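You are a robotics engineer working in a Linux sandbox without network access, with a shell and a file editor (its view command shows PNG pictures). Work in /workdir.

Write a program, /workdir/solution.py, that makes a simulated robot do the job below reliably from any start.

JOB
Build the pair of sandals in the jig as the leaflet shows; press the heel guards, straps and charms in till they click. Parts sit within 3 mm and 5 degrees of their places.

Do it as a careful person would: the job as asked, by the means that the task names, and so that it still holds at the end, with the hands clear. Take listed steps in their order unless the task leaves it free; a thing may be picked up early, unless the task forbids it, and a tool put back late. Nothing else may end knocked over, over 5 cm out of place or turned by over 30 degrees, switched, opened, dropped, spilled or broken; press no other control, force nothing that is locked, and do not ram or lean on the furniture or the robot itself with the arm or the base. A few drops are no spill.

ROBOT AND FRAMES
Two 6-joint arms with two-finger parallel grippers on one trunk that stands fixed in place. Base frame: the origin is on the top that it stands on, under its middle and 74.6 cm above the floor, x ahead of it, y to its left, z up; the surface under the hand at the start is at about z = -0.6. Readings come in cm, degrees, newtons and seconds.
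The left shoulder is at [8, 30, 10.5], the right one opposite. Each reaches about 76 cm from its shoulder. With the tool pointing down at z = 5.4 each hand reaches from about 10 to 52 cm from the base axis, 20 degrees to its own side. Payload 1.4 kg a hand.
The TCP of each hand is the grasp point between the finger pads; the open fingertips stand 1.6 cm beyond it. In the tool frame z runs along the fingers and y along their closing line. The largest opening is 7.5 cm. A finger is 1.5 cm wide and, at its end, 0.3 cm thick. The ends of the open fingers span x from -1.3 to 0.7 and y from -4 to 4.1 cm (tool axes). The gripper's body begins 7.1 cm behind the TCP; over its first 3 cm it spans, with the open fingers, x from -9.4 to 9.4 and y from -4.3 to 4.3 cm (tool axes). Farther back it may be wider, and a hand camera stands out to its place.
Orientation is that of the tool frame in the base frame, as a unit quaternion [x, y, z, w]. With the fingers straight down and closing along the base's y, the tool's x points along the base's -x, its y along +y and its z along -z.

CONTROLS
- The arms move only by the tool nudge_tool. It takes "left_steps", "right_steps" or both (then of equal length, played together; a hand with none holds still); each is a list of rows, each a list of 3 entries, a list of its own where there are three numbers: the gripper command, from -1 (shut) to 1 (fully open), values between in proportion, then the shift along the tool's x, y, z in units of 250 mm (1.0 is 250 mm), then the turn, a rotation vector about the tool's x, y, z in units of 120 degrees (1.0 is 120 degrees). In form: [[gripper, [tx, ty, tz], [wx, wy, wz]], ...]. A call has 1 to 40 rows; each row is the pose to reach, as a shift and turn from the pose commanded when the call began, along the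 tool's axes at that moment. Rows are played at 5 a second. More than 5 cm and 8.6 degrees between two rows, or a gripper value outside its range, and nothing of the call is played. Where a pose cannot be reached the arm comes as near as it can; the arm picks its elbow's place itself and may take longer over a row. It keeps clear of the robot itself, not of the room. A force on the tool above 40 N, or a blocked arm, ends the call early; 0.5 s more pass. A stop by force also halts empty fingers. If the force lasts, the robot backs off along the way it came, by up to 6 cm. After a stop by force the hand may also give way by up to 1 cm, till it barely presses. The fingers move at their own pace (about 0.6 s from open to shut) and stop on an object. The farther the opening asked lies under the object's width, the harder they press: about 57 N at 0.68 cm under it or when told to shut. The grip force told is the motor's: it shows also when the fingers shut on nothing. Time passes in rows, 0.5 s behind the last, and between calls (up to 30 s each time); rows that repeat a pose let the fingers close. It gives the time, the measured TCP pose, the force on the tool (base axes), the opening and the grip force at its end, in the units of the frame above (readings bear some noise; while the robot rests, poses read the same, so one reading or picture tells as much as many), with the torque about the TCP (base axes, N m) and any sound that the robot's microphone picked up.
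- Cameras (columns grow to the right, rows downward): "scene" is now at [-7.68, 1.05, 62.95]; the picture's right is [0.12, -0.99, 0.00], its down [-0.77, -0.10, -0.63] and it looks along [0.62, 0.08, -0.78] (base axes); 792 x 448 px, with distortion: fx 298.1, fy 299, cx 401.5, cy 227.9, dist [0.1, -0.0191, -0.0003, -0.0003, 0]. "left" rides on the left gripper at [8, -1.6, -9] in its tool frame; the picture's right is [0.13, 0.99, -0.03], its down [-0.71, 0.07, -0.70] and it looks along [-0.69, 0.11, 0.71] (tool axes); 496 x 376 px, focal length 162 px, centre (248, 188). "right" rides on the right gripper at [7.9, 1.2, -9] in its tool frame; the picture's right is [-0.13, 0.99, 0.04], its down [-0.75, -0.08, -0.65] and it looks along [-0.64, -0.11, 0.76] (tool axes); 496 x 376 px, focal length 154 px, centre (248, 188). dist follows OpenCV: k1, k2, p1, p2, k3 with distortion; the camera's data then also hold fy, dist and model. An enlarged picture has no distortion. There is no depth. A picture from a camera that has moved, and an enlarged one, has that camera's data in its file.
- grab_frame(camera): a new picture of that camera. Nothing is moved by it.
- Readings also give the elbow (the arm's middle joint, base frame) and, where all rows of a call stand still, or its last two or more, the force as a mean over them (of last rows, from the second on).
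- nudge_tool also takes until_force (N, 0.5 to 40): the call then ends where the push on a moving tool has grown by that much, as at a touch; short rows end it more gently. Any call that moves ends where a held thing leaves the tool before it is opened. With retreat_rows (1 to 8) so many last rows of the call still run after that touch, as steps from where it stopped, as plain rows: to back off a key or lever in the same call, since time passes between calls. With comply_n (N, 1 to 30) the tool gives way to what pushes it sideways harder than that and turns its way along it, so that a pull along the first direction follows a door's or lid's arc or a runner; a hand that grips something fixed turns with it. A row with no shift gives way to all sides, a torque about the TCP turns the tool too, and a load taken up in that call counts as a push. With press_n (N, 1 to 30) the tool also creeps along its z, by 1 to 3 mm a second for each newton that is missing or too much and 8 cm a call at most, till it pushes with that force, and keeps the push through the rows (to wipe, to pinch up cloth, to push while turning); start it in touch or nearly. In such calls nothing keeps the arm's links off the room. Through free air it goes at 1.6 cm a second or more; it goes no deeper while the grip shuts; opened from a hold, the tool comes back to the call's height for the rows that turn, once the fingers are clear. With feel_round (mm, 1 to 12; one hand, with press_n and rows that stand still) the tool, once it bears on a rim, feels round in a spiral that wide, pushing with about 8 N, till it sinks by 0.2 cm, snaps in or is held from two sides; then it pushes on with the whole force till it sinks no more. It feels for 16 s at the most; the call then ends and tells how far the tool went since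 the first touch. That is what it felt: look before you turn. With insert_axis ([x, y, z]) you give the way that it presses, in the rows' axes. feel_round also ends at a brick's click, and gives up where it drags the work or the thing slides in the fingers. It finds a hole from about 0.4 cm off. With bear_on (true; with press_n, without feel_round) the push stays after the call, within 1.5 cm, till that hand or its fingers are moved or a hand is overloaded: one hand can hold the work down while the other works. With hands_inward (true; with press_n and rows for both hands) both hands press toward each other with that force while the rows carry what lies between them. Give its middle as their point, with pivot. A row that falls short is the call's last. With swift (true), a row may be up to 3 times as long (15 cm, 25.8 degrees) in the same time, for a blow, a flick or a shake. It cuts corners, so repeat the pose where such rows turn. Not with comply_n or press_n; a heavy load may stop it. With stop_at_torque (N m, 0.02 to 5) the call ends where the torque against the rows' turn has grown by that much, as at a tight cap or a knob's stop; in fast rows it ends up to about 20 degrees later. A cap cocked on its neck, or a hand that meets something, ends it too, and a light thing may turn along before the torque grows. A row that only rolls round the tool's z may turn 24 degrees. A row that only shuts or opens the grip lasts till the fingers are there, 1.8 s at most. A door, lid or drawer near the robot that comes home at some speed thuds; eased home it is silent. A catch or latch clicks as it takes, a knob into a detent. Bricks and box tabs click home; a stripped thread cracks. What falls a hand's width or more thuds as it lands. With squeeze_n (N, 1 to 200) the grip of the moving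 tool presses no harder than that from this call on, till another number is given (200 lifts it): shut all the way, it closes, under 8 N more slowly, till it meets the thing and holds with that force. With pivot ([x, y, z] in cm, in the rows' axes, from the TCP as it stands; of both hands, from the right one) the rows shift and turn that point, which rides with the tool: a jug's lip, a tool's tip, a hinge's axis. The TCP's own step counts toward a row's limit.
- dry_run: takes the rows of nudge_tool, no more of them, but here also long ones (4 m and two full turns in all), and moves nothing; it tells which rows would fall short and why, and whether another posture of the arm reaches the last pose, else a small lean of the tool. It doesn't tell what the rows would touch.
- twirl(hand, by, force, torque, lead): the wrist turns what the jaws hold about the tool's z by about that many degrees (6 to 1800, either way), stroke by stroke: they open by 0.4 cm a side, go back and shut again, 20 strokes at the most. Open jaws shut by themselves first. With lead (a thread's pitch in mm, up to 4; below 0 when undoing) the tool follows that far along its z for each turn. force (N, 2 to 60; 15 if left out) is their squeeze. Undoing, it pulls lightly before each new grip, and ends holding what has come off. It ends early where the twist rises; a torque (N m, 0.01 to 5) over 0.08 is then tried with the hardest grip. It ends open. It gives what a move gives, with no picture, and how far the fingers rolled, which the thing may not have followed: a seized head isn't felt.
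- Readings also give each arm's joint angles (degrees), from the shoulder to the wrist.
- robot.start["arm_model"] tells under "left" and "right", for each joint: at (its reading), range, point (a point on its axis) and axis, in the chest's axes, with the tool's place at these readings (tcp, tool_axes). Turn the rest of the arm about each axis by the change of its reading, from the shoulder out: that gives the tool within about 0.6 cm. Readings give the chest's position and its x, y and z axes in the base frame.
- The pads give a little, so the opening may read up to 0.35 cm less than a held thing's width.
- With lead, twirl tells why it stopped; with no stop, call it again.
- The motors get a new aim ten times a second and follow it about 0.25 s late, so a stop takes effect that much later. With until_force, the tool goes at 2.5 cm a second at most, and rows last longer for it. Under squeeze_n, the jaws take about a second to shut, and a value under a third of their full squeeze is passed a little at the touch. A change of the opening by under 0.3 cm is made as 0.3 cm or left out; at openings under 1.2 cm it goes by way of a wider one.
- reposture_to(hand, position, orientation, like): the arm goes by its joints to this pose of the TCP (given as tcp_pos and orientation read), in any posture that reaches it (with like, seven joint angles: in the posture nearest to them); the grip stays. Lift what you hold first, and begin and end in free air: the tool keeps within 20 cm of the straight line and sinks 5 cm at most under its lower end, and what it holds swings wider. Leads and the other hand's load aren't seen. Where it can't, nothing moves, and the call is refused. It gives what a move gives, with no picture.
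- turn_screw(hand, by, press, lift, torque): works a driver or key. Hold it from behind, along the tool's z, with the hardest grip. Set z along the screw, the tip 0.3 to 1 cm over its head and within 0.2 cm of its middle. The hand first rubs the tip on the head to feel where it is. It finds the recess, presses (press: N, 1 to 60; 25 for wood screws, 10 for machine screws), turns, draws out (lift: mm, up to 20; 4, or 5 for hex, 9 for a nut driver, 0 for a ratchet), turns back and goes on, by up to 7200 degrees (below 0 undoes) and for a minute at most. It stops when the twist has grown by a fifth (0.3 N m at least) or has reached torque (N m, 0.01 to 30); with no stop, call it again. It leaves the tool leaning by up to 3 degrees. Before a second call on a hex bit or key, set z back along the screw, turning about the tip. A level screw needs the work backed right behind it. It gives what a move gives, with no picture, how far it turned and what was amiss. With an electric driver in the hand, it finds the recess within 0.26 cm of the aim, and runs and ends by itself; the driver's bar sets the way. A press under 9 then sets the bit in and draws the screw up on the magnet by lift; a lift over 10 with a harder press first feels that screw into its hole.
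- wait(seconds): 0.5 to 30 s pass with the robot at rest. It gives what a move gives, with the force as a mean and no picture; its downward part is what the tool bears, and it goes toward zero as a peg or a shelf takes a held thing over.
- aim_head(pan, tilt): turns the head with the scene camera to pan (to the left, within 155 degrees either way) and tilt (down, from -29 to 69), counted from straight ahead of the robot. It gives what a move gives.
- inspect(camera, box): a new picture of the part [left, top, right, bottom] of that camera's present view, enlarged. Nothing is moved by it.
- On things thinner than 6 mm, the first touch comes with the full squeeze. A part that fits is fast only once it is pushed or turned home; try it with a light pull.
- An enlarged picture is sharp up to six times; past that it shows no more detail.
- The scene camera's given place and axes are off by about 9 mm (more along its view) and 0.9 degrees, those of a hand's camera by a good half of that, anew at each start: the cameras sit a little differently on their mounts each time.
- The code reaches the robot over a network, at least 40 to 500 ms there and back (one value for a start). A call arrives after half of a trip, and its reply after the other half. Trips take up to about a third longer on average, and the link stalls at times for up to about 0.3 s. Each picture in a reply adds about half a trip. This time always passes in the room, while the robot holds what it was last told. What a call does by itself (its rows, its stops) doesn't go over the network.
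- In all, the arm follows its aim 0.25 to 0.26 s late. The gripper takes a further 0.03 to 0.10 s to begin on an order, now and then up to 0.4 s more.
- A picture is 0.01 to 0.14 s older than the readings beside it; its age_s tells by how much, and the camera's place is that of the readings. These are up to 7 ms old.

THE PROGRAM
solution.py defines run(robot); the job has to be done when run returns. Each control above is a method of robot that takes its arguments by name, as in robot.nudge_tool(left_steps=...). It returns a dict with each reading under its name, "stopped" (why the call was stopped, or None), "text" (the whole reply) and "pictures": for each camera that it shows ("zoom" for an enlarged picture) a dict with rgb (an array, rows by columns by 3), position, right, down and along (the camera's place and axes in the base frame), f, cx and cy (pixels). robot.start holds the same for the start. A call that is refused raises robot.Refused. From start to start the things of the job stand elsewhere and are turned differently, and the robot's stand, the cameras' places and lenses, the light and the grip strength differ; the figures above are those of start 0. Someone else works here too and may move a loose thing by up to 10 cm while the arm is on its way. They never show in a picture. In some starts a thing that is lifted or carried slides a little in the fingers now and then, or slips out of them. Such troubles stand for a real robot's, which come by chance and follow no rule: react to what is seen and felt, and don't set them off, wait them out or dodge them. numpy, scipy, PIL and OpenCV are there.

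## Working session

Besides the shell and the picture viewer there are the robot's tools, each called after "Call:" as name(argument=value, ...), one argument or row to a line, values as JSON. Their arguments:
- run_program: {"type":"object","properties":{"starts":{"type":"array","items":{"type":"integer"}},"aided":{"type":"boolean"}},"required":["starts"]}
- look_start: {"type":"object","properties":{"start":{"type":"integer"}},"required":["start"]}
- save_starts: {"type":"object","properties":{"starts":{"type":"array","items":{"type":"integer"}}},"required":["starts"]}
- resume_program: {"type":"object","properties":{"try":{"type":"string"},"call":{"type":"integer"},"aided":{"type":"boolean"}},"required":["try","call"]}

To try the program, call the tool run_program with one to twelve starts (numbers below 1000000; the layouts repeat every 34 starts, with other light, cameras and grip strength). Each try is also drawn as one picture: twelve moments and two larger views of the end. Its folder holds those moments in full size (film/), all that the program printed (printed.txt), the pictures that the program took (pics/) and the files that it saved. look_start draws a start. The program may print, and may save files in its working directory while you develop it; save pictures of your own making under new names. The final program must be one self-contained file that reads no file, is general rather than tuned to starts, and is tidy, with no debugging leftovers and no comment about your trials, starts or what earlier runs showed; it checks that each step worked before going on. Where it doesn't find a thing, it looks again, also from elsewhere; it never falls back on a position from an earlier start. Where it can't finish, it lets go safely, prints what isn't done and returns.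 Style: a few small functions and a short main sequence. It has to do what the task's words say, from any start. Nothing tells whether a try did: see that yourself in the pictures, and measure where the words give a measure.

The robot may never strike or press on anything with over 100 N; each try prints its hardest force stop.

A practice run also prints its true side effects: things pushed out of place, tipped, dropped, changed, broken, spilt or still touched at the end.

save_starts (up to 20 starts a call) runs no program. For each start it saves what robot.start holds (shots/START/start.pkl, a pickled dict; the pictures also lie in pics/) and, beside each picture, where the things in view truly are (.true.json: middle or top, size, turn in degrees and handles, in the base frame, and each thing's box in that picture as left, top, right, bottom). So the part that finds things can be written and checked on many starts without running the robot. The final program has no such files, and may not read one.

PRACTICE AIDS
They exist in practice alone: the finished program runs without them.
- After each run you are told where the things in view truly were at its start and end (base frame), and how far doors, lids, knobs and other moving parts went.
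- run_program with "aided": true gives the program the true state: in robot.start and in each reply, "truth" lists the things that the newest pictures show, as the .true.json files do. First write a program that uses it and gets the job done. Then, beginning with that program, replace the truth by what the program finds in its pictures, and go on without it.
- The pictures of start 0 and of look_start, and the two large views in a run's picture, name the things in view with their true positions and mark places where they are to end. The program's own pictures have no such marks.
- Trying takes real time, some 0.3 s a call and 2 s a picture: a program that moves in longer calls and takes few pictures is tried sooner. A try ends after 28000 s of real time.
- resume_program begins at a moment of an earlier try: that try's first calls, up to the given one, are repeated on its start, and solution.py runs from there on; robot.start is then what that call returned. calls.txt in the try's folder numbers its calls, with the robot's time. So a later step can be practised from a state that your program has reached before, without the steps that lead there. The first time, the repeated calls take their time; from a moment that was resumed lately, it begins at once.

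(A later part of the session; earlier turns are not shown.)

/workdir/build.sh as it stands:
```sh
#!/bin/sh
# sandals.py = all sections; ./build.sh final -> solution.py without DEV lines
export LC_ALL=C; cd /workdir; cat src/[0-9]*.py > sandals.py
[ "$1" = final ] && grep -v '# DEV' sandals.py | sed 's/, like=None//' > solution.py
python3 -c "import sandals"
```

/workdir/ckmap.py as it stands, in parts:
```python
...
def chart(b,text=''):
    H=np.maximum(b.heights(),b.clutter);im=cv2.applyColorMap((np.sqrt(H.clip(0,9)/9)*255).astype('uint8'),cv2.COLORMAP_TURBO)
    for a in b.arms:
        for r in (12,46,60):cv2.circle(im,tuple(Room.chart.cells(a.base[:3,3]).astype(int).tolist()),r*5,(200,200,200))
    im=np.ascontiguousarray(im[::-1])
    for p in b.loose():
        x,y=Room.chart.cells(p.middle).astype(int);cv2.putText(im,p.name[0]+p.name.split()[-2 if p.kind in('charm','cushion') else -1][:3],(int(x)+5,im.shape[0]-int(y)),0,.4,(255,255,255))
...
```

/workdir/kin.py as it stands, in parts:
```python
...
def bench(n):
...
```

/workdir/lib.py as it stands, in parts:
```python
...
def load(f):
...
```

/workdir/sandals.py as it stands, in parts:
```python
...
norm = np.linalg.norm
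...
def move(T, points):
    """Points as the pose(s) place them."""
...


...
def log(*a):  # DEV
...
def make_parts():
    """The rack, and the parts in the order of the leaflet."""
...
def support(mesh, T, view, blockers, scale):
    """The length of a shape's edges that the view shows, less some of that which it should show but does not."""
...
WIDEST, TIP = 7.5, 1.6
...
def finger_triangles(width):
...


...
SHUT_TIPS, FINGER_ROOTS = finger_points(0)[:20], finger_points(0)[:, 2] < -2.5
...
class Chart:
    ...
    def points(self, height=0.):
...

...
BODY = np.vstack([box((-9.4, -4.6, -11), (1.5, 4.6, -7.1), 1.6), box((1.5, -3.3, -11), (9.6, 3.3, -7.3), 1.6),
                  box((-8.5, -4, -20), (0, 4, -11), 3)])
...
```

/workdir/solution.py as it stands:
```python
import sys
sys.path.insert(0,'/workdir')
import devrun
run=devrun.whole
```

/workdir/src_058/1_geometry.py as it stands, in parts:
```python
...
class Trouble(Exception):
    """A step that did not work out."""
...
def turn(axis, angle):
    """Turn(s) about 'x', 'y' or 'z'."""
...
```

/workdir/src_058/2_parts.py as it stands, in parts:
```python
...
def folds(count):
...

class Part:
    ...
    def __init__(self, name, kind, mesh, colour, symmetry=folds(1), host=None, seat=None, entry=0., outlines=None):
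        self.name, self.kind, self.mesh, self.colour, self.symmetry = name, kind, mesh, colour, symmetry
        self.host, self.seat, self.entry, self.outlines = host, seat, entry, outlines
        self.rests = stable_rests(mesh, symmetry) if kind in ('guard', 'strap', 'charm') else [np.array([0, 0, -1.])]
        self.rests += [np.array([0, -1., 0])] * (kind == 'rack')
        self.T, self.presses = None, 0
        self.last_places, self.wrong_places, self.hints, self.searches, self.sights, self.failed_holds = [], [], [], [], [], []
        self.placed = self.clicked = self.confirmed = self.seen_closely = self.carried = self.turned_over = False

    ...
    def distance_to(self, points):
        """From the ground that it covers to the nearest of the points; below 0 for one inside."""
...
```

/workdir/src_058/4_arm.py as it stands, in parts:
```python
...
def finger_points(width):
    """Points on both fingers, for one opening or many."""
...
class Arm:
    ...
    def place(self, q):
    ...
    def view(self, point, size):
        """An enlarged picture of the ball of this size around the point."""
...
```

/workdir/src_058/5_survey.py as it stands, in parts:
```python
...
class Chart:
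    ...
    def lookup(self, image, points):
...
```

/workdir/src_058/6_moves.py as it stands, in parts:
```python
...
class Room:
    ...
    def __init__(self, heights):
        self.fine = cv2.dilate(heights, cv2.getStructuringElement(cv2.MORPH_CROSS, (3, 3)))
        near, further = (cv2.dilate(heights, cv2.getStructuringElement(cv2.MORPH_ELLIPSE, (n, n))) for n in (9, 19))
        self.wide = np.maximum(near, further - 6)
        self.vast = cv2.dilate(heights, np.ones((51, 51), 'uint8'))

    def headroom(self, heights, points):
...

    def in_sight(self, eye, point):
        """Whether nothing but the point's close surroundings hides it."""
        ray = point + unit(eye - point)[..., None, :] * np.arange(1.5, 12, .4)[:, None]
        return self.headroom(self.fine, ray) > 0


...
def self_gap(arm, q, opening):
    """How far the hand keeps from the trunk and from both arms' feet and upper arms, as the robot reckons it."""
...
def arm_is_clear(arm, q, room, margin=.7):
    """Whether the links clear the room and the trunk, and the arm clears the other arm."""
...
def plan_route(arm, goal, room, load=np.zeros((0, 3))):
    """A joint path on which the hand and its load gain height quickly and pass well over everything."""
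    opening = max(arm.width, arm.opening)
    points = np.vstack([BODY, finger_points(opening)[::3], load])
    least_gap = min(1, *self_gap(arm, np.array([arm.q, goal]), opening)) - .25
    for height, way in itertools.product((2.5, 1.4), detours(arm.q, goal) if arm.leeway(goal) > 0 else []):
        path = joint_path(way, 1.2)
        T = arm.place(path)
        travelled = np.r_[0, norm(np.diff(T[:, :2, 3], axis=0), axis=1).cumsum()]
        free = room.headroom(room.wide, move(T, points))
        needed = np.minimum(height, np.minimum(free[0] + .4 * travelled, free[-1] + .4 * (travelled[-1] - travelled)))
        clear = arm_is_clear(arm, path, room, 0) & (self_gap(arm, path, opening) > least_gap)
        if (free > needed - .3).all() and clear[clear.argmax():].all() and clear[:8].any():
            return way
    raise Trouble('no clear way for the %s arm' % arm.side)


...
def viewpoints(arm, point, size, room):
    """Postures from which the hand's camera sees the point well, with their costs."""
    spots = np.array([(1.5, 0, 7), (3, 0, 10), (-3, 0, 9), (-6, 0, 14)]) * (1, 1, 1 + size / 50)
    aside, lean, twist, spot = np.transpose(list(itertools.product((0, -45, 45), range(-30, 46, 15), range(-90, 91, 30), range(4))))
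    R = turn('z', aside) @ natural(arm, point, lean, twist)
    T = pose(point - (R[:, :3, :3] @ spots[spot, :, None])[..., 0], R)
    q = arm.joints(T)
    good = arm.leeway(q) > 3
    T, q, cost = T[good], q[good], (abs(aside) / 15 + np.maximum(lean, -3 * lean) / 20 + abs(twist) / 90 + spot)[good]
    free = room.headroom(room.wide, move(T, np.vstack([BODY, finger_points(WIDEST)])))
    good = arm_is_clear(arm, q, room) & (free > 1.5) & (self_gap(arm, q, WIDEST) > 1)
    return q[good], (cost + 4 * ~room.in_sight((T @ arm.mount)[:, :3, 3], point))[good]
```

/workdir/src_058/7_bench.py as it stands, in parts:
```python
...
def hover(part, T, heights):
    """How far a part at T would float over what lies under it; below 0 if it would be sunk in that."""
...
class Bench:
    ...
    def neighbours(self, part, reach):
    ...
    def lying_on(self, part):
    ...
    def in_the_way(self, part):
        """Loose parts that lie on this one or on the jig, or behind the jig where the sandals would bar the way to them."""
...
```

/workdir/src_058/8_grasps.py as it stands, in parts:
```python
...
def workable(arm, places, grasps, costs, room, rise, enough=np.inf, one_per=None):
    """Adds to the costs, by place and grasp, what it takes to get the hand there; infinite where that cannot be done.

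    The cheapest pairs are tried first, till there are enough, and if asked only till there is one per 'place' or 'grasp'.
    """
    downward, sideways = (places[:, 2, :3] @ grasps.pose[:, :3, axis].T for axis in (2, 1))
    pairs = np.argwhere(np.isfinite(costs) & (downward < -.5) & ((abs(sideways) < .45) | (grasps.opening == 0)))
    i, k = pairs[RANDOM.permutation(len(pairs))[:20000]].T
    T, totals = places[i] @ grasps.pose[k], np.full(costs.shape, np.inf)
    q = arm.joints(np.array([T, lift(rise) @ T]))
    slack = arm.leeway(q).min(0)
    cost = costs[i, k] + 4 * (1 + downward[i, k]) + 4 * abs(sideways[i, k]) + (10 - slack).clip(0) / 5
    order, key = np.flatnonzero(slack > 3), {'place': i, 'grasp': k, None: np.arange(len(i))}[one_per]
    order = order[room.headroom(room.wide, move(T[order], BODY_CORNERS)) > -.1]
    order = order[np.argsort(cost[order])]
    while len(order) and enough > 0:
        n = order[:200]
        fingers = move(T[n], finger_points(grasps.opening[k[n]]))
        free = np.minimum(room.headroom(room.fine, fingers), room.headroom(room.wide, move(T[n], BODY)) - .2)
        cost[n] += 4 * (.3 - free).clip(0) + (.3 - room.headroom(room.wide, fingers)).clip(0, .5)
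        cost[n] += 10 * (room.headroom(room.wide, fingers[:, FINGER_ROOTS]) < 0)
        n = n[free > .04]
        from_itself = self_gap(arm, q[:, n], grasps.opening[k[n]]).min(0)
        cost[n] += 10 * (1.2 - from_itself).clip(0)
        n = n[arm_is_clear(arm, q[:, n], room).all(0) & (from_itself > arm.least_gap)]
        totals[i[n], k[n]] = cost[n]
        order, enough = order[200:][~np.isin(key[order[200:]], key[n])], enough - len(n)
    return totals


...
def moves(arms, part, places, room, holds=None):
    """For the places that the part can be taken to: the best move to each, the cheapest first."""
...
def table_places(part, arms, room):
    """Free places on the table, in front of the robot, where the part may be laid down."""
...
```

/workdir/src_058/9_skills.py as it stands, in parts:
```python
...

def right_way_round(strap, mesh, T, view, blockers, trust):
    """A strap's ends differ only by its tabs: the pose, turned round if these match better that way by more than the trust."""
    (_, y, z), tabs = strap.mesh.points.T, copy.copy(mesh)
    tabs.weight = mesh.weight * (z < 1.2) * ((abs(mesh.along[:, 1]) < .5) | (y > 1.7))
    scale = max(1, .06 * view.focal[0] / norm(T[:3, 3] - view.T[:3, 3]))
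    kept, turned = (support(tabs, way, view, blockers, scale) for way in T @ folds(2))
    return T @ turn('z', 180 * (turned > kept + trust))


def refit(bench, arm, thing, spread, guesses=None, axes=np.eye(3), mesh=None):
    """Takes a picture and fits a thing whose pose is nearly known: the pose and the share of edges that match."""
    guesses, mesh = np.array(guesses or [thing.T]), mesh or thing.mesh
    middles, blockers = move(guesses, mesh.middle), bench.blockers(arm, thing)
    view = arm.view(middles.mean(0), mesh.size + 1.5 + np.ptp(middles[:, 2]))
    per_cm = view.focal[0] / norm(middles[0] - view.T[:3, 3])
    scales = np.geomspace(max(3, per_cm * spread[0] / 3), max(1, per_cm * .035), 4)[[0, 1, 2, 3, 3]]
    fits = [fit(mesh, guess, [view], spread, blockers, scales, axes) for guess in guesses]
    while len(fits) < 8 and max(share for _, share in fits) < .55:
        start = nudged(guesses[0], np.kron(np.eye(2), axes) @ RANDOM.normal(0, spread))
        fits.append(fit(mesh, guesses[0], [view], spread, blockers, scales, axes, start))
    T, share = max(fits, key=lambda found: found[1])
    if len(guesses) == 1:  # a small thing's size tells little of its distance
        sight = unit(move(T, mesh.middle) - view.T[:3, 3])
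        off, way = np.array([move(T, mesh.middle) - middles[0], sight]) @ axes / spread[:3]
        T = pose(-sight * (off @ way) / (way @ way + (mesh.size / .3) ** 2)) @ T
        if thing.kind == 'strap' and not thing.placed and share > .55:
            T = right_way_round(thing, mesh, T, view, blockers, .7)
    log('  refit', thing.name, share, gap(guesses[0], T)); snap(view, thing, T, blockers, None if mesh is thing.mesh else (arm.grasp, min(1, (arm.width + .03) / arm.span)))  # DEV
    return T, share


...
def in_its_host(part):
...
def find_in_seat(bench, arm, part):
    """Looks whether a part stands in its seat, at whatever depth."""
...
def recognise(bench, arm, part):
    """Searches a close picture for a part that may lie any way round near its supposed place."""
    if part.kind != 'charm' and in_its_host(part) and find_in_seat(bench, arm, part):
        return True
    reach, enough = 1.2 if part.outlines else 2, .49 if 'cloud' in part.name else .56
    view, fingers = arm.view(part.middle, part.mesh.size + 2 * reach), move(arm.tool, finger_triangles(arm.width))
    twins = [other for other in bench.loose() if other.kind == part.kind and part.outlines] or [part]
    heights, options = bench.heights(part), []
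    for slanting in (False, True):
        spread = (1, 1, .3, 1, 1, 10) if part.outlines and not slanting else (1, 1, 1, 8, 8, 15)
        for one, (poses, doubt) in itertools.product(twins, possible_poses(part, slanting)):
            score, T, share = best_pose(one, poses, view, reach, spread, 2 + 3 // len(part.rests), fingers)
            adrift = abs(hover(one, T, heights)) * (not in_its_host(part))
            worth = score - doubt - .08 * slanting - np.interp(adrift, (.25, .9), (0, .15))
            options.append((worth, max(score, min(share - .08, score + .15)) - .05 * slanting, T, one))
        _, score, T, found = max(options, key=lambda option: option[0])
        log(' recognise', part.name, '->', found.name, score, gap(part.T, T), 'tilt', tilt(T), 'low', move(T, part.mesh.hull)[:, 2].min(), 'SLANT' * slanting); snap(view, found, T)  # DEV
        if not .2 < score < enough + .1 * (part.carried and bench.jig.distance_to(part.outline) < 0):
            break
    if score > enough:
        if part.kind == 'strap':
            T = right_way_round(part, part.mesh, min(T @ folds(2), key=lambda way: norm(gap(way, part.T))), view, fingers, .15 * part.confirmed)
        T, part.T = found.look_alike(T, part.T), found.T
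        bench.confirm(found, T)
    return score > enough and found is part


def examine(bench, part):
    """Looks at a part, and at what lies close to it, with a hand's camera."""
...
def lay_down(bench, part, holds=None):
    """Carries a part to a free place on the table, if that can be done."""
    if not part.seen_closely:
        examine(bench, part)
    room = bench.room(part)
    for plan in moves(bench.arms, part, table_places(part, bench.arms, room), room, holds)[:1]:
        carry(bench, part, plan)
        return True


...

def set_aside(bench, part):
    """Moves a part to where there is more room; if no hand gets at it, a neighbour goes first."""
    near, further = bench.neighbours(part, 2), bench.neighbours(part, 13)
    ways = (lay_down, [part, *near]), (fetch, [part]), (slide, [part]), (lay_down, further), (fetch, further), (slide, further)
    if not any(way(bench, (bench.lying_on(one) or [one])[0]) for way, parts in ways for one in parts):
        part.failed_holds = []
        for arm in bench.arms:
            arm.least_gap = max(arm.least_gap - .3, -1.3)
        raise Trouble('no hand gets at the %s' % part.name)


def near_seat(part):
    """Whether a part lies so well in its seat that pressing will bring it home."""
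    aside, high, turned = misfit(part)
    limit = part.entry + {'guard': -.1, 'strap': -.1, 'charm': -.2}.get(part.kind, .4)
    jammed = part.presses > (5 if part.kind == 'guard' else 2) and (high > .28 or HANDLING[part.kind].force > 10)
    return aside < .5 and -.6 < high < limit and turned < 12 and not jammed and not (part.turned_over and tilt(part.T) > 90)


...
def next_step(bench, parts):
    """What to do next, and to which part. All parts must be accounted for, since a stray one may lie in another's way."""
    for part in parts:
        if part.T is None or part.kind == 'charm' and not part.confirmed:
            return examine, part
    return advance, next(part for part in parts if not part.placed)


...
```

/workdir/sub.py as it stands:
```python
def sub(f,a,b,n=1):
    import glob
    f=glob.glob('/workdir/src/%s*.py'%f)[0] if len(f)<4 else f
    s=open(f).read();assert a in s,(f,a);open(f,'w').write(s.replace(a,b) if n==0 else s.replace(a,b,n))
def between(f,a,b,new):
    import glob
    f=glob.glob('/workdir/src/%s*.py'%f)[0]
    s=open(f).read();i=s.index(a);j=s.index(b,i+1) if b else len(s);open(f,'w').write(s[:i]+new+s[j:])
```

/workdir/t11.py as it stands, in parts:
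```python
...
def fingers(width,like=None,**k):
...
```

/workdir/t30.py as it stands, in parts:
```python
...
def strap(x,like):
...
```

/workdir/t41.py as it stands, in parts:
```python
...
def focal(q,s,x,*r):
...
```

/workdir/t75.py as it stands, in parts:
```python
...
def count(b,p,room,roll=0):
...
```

```bash
cd /workdir; export OPENBLAS_NUM_THREADS=1; cat > t97.py <<'E'
import glob,pickle,re,sys
from sandals import *
out=[]
for r in sorted(glob.glob('runs/058*')):
    L=open(r+'/log.txt').read()
    for c,s in re.findall(r'(\d+) \S+  recognise \w+ sole -> \w+ sole (\S+)',L):
        if float(s)<.5:continue
        f=sorted(glob.glob(r+'/snaps/%04d*'%int(c)))
        if not f:continue
        d=pickle.load(open(f[-1],'rb'));v=d['view'];v.rgb=cv2.imdecode(v.rgb,1)
        p=P[d['name']] if 'P' in dir() else (P:={p.name:p for p in make_parts()[1]})[d['name']]
        x,_,z=p.mesh.points.T;m=copy.copy(p.mesh);m.weight=p.mesh.weight*(abs(x)<1.9)*(abs(p.mesh.points[:,1])<7)*(z<-.1)*(z>-1.5)
        T=d['T'];scale=max(1,.06*v.focal[0]/norm(T[:3,3]-v.T[:3,3]))
        out.append((round(support(m,T,v,move(d['tool'],finger_triangles(d['width'])),scale),1),r[-3:],c,s))
print(len(out),[tuple(map(str,o)) for o in sorted(set(out))[:22]],np.percentile([o[0] for o in out],[10,50,90]))
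E
ls runs/058_start317/snaps | head -3; python3 t97.py | tr -d "'"
```

```text
0103.pkl
0105.pkl
0106.pkl
168 [(-11.5, 317, 384, 0.77), (-11.3, 317, 654, 0.73), (-10.8, 317, 627, 0.72), (-10.5, 317, 330, 0.75), (-10.1, 317, 372, 0.55), (-9.9, 317, 380, 0.56), (-9.6, 317, 359, 0.71), (-9.6, 317, 592, 0.71), (-9.0, 317, 642, 0.53), (-8.7, 317, 334, 0.68), (3.2, 335, 195, 0.74), (7.3, 338, 280, 0.74), (7.4, 338, 213, 0.76), (7.5, 310, 297, 0.85), (7.6, 317, 623, 0.96), (7.7, 310, 125, 0.81), (7.7, 310, 246, 0.8), (7.8, 310, 177, 0.84), (7.8, 335, 158, 0.69), (7.9, 317, 355, 0.96), (8.4, 317, 588, 0.97), (8.4, 338, 311, 0.89)] [ 7.7  11.35 13.73]
```

```bash
cd /workdir; python3 - <<'E'
from sub import *
between('9_','def right_way_round(','def refit(','''def detail_support(mesh, detail, T, view, blockers):
    """How well the view shows the edges that the mask picks out."""
    picked = copy.copy(mesh)
    picked.weight = mesh.weight * detail
    return support(picked, T, view, blockers, max(1, .06 * view.focal[0] / norm(T[:3, 3] - view.T[:3, 3])))


def right_way_round(strap, mesh, T, view, blockers, trust):
    """A strap's ends differ only by its tabs: the pose, turned round if these match better that way by more than the trust."""
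    _, y, z = strap.mesh.points.T
    tabs = (z < 1.2) * ((abs(mesh.along[:, 1]) < .5) | (y > 1.7))
    kept, turned = (detail_support(mesh, tabs, way, view, blockers) for way in T @ folds(2))
    return T @ turn('z', 180 * (turned > kept + trust))


def is_empty_pocket(bench, part, T, view, blockers):
    """The jig's pockets look like soles, but have no wells."""
    filled = any(other.kind == 'footbed' and other.host is part and other.carried for other in bench.parts)
    wells = (abs(part.mesh.points - (0, 0, -.8)) < (1.9, 7, .7)).all(1)
    return part.kind == 'sole' and not filled and bench.jig.distance_to([T[:3, 3]]) < 0 and detail_support(part.mesh, wells, T, view, blockers) < -4


''')
sub('9_',"""            adrift = abs(hover(one, T, heights)) * (not in_its_host(part))
""","""            score *= not is_empty_pocket(bench, one, T, view, fingers)
            adrift = abs(hover(one, T, heights)) * (not in_its_host(part))
""")
sub('9_','''    """Carries a part to a free place on the table, if that can be done."""
    if not part.seen_closely:
        examine(bench, part)
    room = bench.room(part)
    for plan in moves(bench.arms, part, table_places(part, bench.arms, room), room, holds)[:1]:
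''','''    """Carries a part to a free place elsewhere on the table, if that can be done."""
    if not part.seen_closely:
        examine(bench, part)
    room = bench.room(part)
    places = [place for place in table_places(part, bench.arms, room) if norm(place.T[:3, 3] - part.middle) > 10]
    for plan in moves(bench.arms, part, places, room, holds)[:1]:
''')
between('9_','def set_aside(','def near_seat(','''def set_aside(bench, part):
    """Moves a part to where there is more room; if no hand gets at it, a neighbour goes first."""
    near, further = ([other for other in bench.neighbours(part, reach) if part.made_way.count(other) < 2] for reach in (2, 13))
    for way, parts in (lay_down, [part, *near]), (fetch, [part]), (slide, [part]), (lay_down, further), (fetch, further), (slide, further):
        for one in parts:
            if way(bench, (bench.lying_on(one) or [one])[0]):
                return part.made_way.append(one)
    part.failed_holds, part.made_way, part.seen_closely = [], [], False
    for arm in bench.arms:
        arm.least_gap = max(arm.least_gap - .3, -1.3)
    raise Trouble('no hand gets at the %s' % part.name)


''')
sub('2_',"""        self.last_places, self.wrong_places, self.hints, self.searches, self.sights, self.failed_holds = [], [], [], [], [], []
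""","""        self.last_places, self.wrong_places, self.hints, self.searches, self.sights = [], [], [], [], []
        self.failed_holds, self.made_way = [], []
""")
sub('9_',"""    return advance, next(part for part in parts if not part.placed)
""","""    part = next(part for part in parts if not part.placed)
    for other in [] if in_its_host(part) else bench.in_the_way(part):
        return set_aside, other
    return advance, part
""")
sub('6_',"""        near, further = (cv2.dilate(heights, cv2.getStructuringElement(cv2.MORPH_ELLIPSE, (n, n))) for n in (9, 19))
        self.wide = np.maximum(near, further - 6)
""","""        self.wide, *self.berths = (cv2.dilate(heights, cv2.getStructuringElement(cv2.MORPH_ELLIPSE, (n, n))) for n in (9, 13, 17, 23))
""")
sub('6_',"""    def in_sight(self, eye, point):""","""    def crowding(self, points):
        \"\"\"How closely the points pass the side of a tall thing, from 0 to 3.\"\"\"
        return sum((self.chart.lookup(berth, points) > np.maximum(points[..., 2], 8)).any(-1) for berth in self.berths)

    def in_sight(self, eye, point):""")
sub('6_',"""        if (free > needed - .3).all() and clear""","""        crowding = room.crowding(move(T, points)) * (height > 2)
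        if (free > needed - .3).all() and crowding.max() <= crowding[[0, -1]].max() and clear""")
sub('8_',"""        cost[n] += 10 * (room.headroom(room.wide, fingers[:, FINGER_ROOTS]) < 0)
""","""        cost[n] += 10 * (room.headroom(room.wide, fingers[:, FINGER_ROOTS]) < 0) + 3 * room.crowding(move(T[n], BODY))
""")
sub('6_',"""    free = room.headroom(room.wide, move(T, np.vstack([BODY, finger_points(WIDEST)])))
    good = arm_is_clear(arm, q, room) & (free > 1.5) & (self_gap(arm, q, WIDEST) > 1)
""","""    hand = move(T, np.vstack([BODY, finger_points(WIDEST)]))
    good = arm_is_clear(arm, q, room) & (room.headroom(room.wide, hand) > 1.5) & (room.crowding(hand) < 2) & (self_gap(arm, q, WIDEST) > 1)
""")
E
./build.sh; cat kin.py | cut -c1-200 | head -70
```

```text
"""offline kinematic run of the whole planner: python3 kin.py layouts... [-v]"""
from dev import *
import sys,sandals,os
from t9 import things
S=sandals;LOG=[]
S.log=lambda *a:LOG.append(' '.join(str(round(float(x),1) if isinstance(x,(float,np.floating)) else x) for x in a))
S.print=lambda *a:0
def play(s,c,**k):s.read=s.command=np.array(c[-1]);s.width=s.opening if not s.load else s.width
def grip(s,o,q=200):s.opening=s.width=o
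def sync(s):s.command=s.read
Arm.play,Arm.grip,Arm.synchronise=play,grip,sync
def pinch(s,q):s.opening=0;s.width=sys._getframe(1).f_locals['plan'].width
Arm.pinch=pinch
def press(a,T,p,force):a.clicked=force>10;return a.clicked
S.press=press
S.refit=lambda b,a,t,sp,guess=None,*r,**k:(t.T if guess is None else guess[0],1.)
def recognise(b,a,p):
    if not in_its_host(p):
        r=np.concatenate(p.symmetry[:,:3,:3]@np.transpose(p.rests),1).T@p.T[:3,:3].T;m=pose(p.middle);p.T=m@righted(r[r[:,2].argmin()])@inv(m)@p.T
    b.confirm(p,p.T);return True
S.recognise=recognise
S.feel_beside=lambda *a:np.inf
def slide(b,p,f=S.slide):
    if f(b,p):c=pose(p.middle);p.T=c@turn('z',RANDOM.uniform(-25,25)*(p.mesh.size<5))@inv(c)@p.T;return True
S.slide=slide
def td(s,T,level):return level
Arm.touch_down=td
def find(s,p):raise Trouble('LOST '+p.name)
Bench.find=find
class Stuck(Exception):pass
def adv(b,p,f=S.advance):
    t=[l for l in LOG if 'TROUBLE' in l]
    if len(t)>2:raise Stuck
    f(b,p)
S.advance=adv
def install(b,p):
    for _ in range(12):
        attempt(b,S.advance,p)
        for o in b.parts[6:b.parts.index(p)]:o.placed=True
        if p.placed:return
    raise Trouble
def layout(n):
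    f='/tmp/layout%d.pkl'%n
    real=sorted(glob.glob('/workdir/layouts/%d.pkl'%n))
    if real and all(T is not None for T in pickle.load(open(real[0],'rb'))[1].values()):return pickle.load(open(real[0],'rb'))
    if os.path.exists(f):return pickle.load(open(f,'rb'))
    rack,parts=make_parts();r='runs/018_start%d'%n;R=np.random.default_rng(n)
    if os.path.exists(r):stand=[d for d in load(r) if d['tag']=='whole'][0]['stand'];F,U=pickle.load(open(r+'/found.pkl','rb'))
    else:
        pic=FakeRobot(n).start['pictures']['scene'];T,sc=find_jig(View(pic,camera_pose(pic)));stand=inv(T)
        U=((Room.chart.points()[...,1]>25)*10).astype('f');F={'rack':pose((0,14.5,0))}
    tr=things(n);z0=min(t['foot_top_z'][0] for t in tr);H=bare_table(stand);stamp(H,rack.mesh,F['rack'])
    for p in sorted(parts,key=lambda p:-p.mesh.size):
        key=[k for k in p.name.split() if not(p.kind=='cushion' and k in('left','right'))];m=[t for t in tr if all(k in t['name'] for k in key)]
        if F.get(p.name) is None:
            if m:t=m[0];tr.remove(t);at=move(stand,t['centre']);yaw=t['yaw']+heading(stand);rest=min(p.rests,key=lambda d:abs(tilt(righted(d))-t['tilt'])+d[1])
            else:
                free=ndimage.distance_transform_edt(H==0)*.2
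                while 1:
                    at=move(stand,(R.uniform(12,50),R.uniform(-45,45),0))
                    if Room.chart.lookup(free,at)>1.5 and at[1]<20:break
                yaw=R.uniform(0,360);rest=p.rests[R.integers(len(p.rests))]
            T=pose(at)@turn('z',yaw)@righted(rest)@pose(-p.mesh.middle);pts=move(T,p.mesh.points)
            F[p.name]=lift(-pts[:,2].min()+(Room.chart.lookup(H,pts).max() if p.kind=='charm' else 0))@T
        stamp(H,p.mesh,F[p.name])
    pickle.dump((stand,F,U),open(f,'wb'));return stand,F,U
def bench(n):
    stand,F,U=layout(n);b=Bench.__new__(Bench);b.stand=stand;b.arms=fake_arms(n,stand);b.rack,b.parts=make_parts();b.jig=b.parts[0].host;b.ground=bare_table(stand);b.clutter=U.astype('f');b.clutter[:3
    for a in b.arms:a.home=a.q
    for p in [b.rack]+b.parts:p.T=F[p.name]
```

```bash
cd /workdir; python3 - <<'E'
from sub import *
sub('9_',"""    if part.kind != 'charm' and in_its_host(part) and find_in_seat(bench, arm, part):
""","""    doubtful = part.kind == 'charm' or part.kind == 'sole' and not part.confirmed
    if not doubtful and in_its_host(part) and find_in_seat(bench, arm, part):
""")
E
./build.sh; ./K "21 1 9 25 33 19 5 11" "21 29 0 4 8 12 18 30 32" | grep -v Warn | grep -v "ret\b\|return"
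```

```text
21 46s 28 moves 
1 72s 34 moves [1 shove left sole]
9 58s 33 moves [1 shove left sole]
25 72s 31 moves [1 shove left sole]
33 58s 32 moves [1 shove left sole]
19 54s 31 moves 
5 63s 32 moves (left sole the right round is not where it was seen) [1 shove left sole] [1 shove right sole] FAIL right round: {'LOST it'}
11 54s 30 moves 
21 46s 28 moves 
29 58s 32 moves [1 shove left sole]
0 52s 28 moves 
4 52s 30 moves [1 shove left sole]
8 81s 34 moves [1 shove left sole]
12 52s 29 moves [1 shove left sole]
18 71s 34 moves [1 shove teal guard]
30 54s 33 moves [2 shove left sole]
32 65s 32 moves 
```

```bash
cd /workdir; python3 - <<'E'
from sub import *
sub('6_'," & (room.crowding(hand) < 2) & (self_gap"," & (self_gap")
sub('6_',"(cost + 4 * ~room.in_sight((T @ arm.mount)[:, :3, 3], point))[good]","(cost + 3 * room.crowding(hand) + 4 * ~room.in_sight((T @ arm.mount)[:, :3, 3], point))[good]")
E
./build.sh; ./K "5 23 17" "16 2 3" | grep -v Warn | grep -v "ret\b\|return"; rm -rf src_059; cp -r src src_059
```

```text
5 57s 33 moves [1 shove left sole] [1 shove right sole]
23 47s 29 moves 
17 39s 26 moves [1 shove left sole]
16 61s 32 moves [1 shove left sole]
2 42s 27 moves 
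3 44s 29 moves 
```

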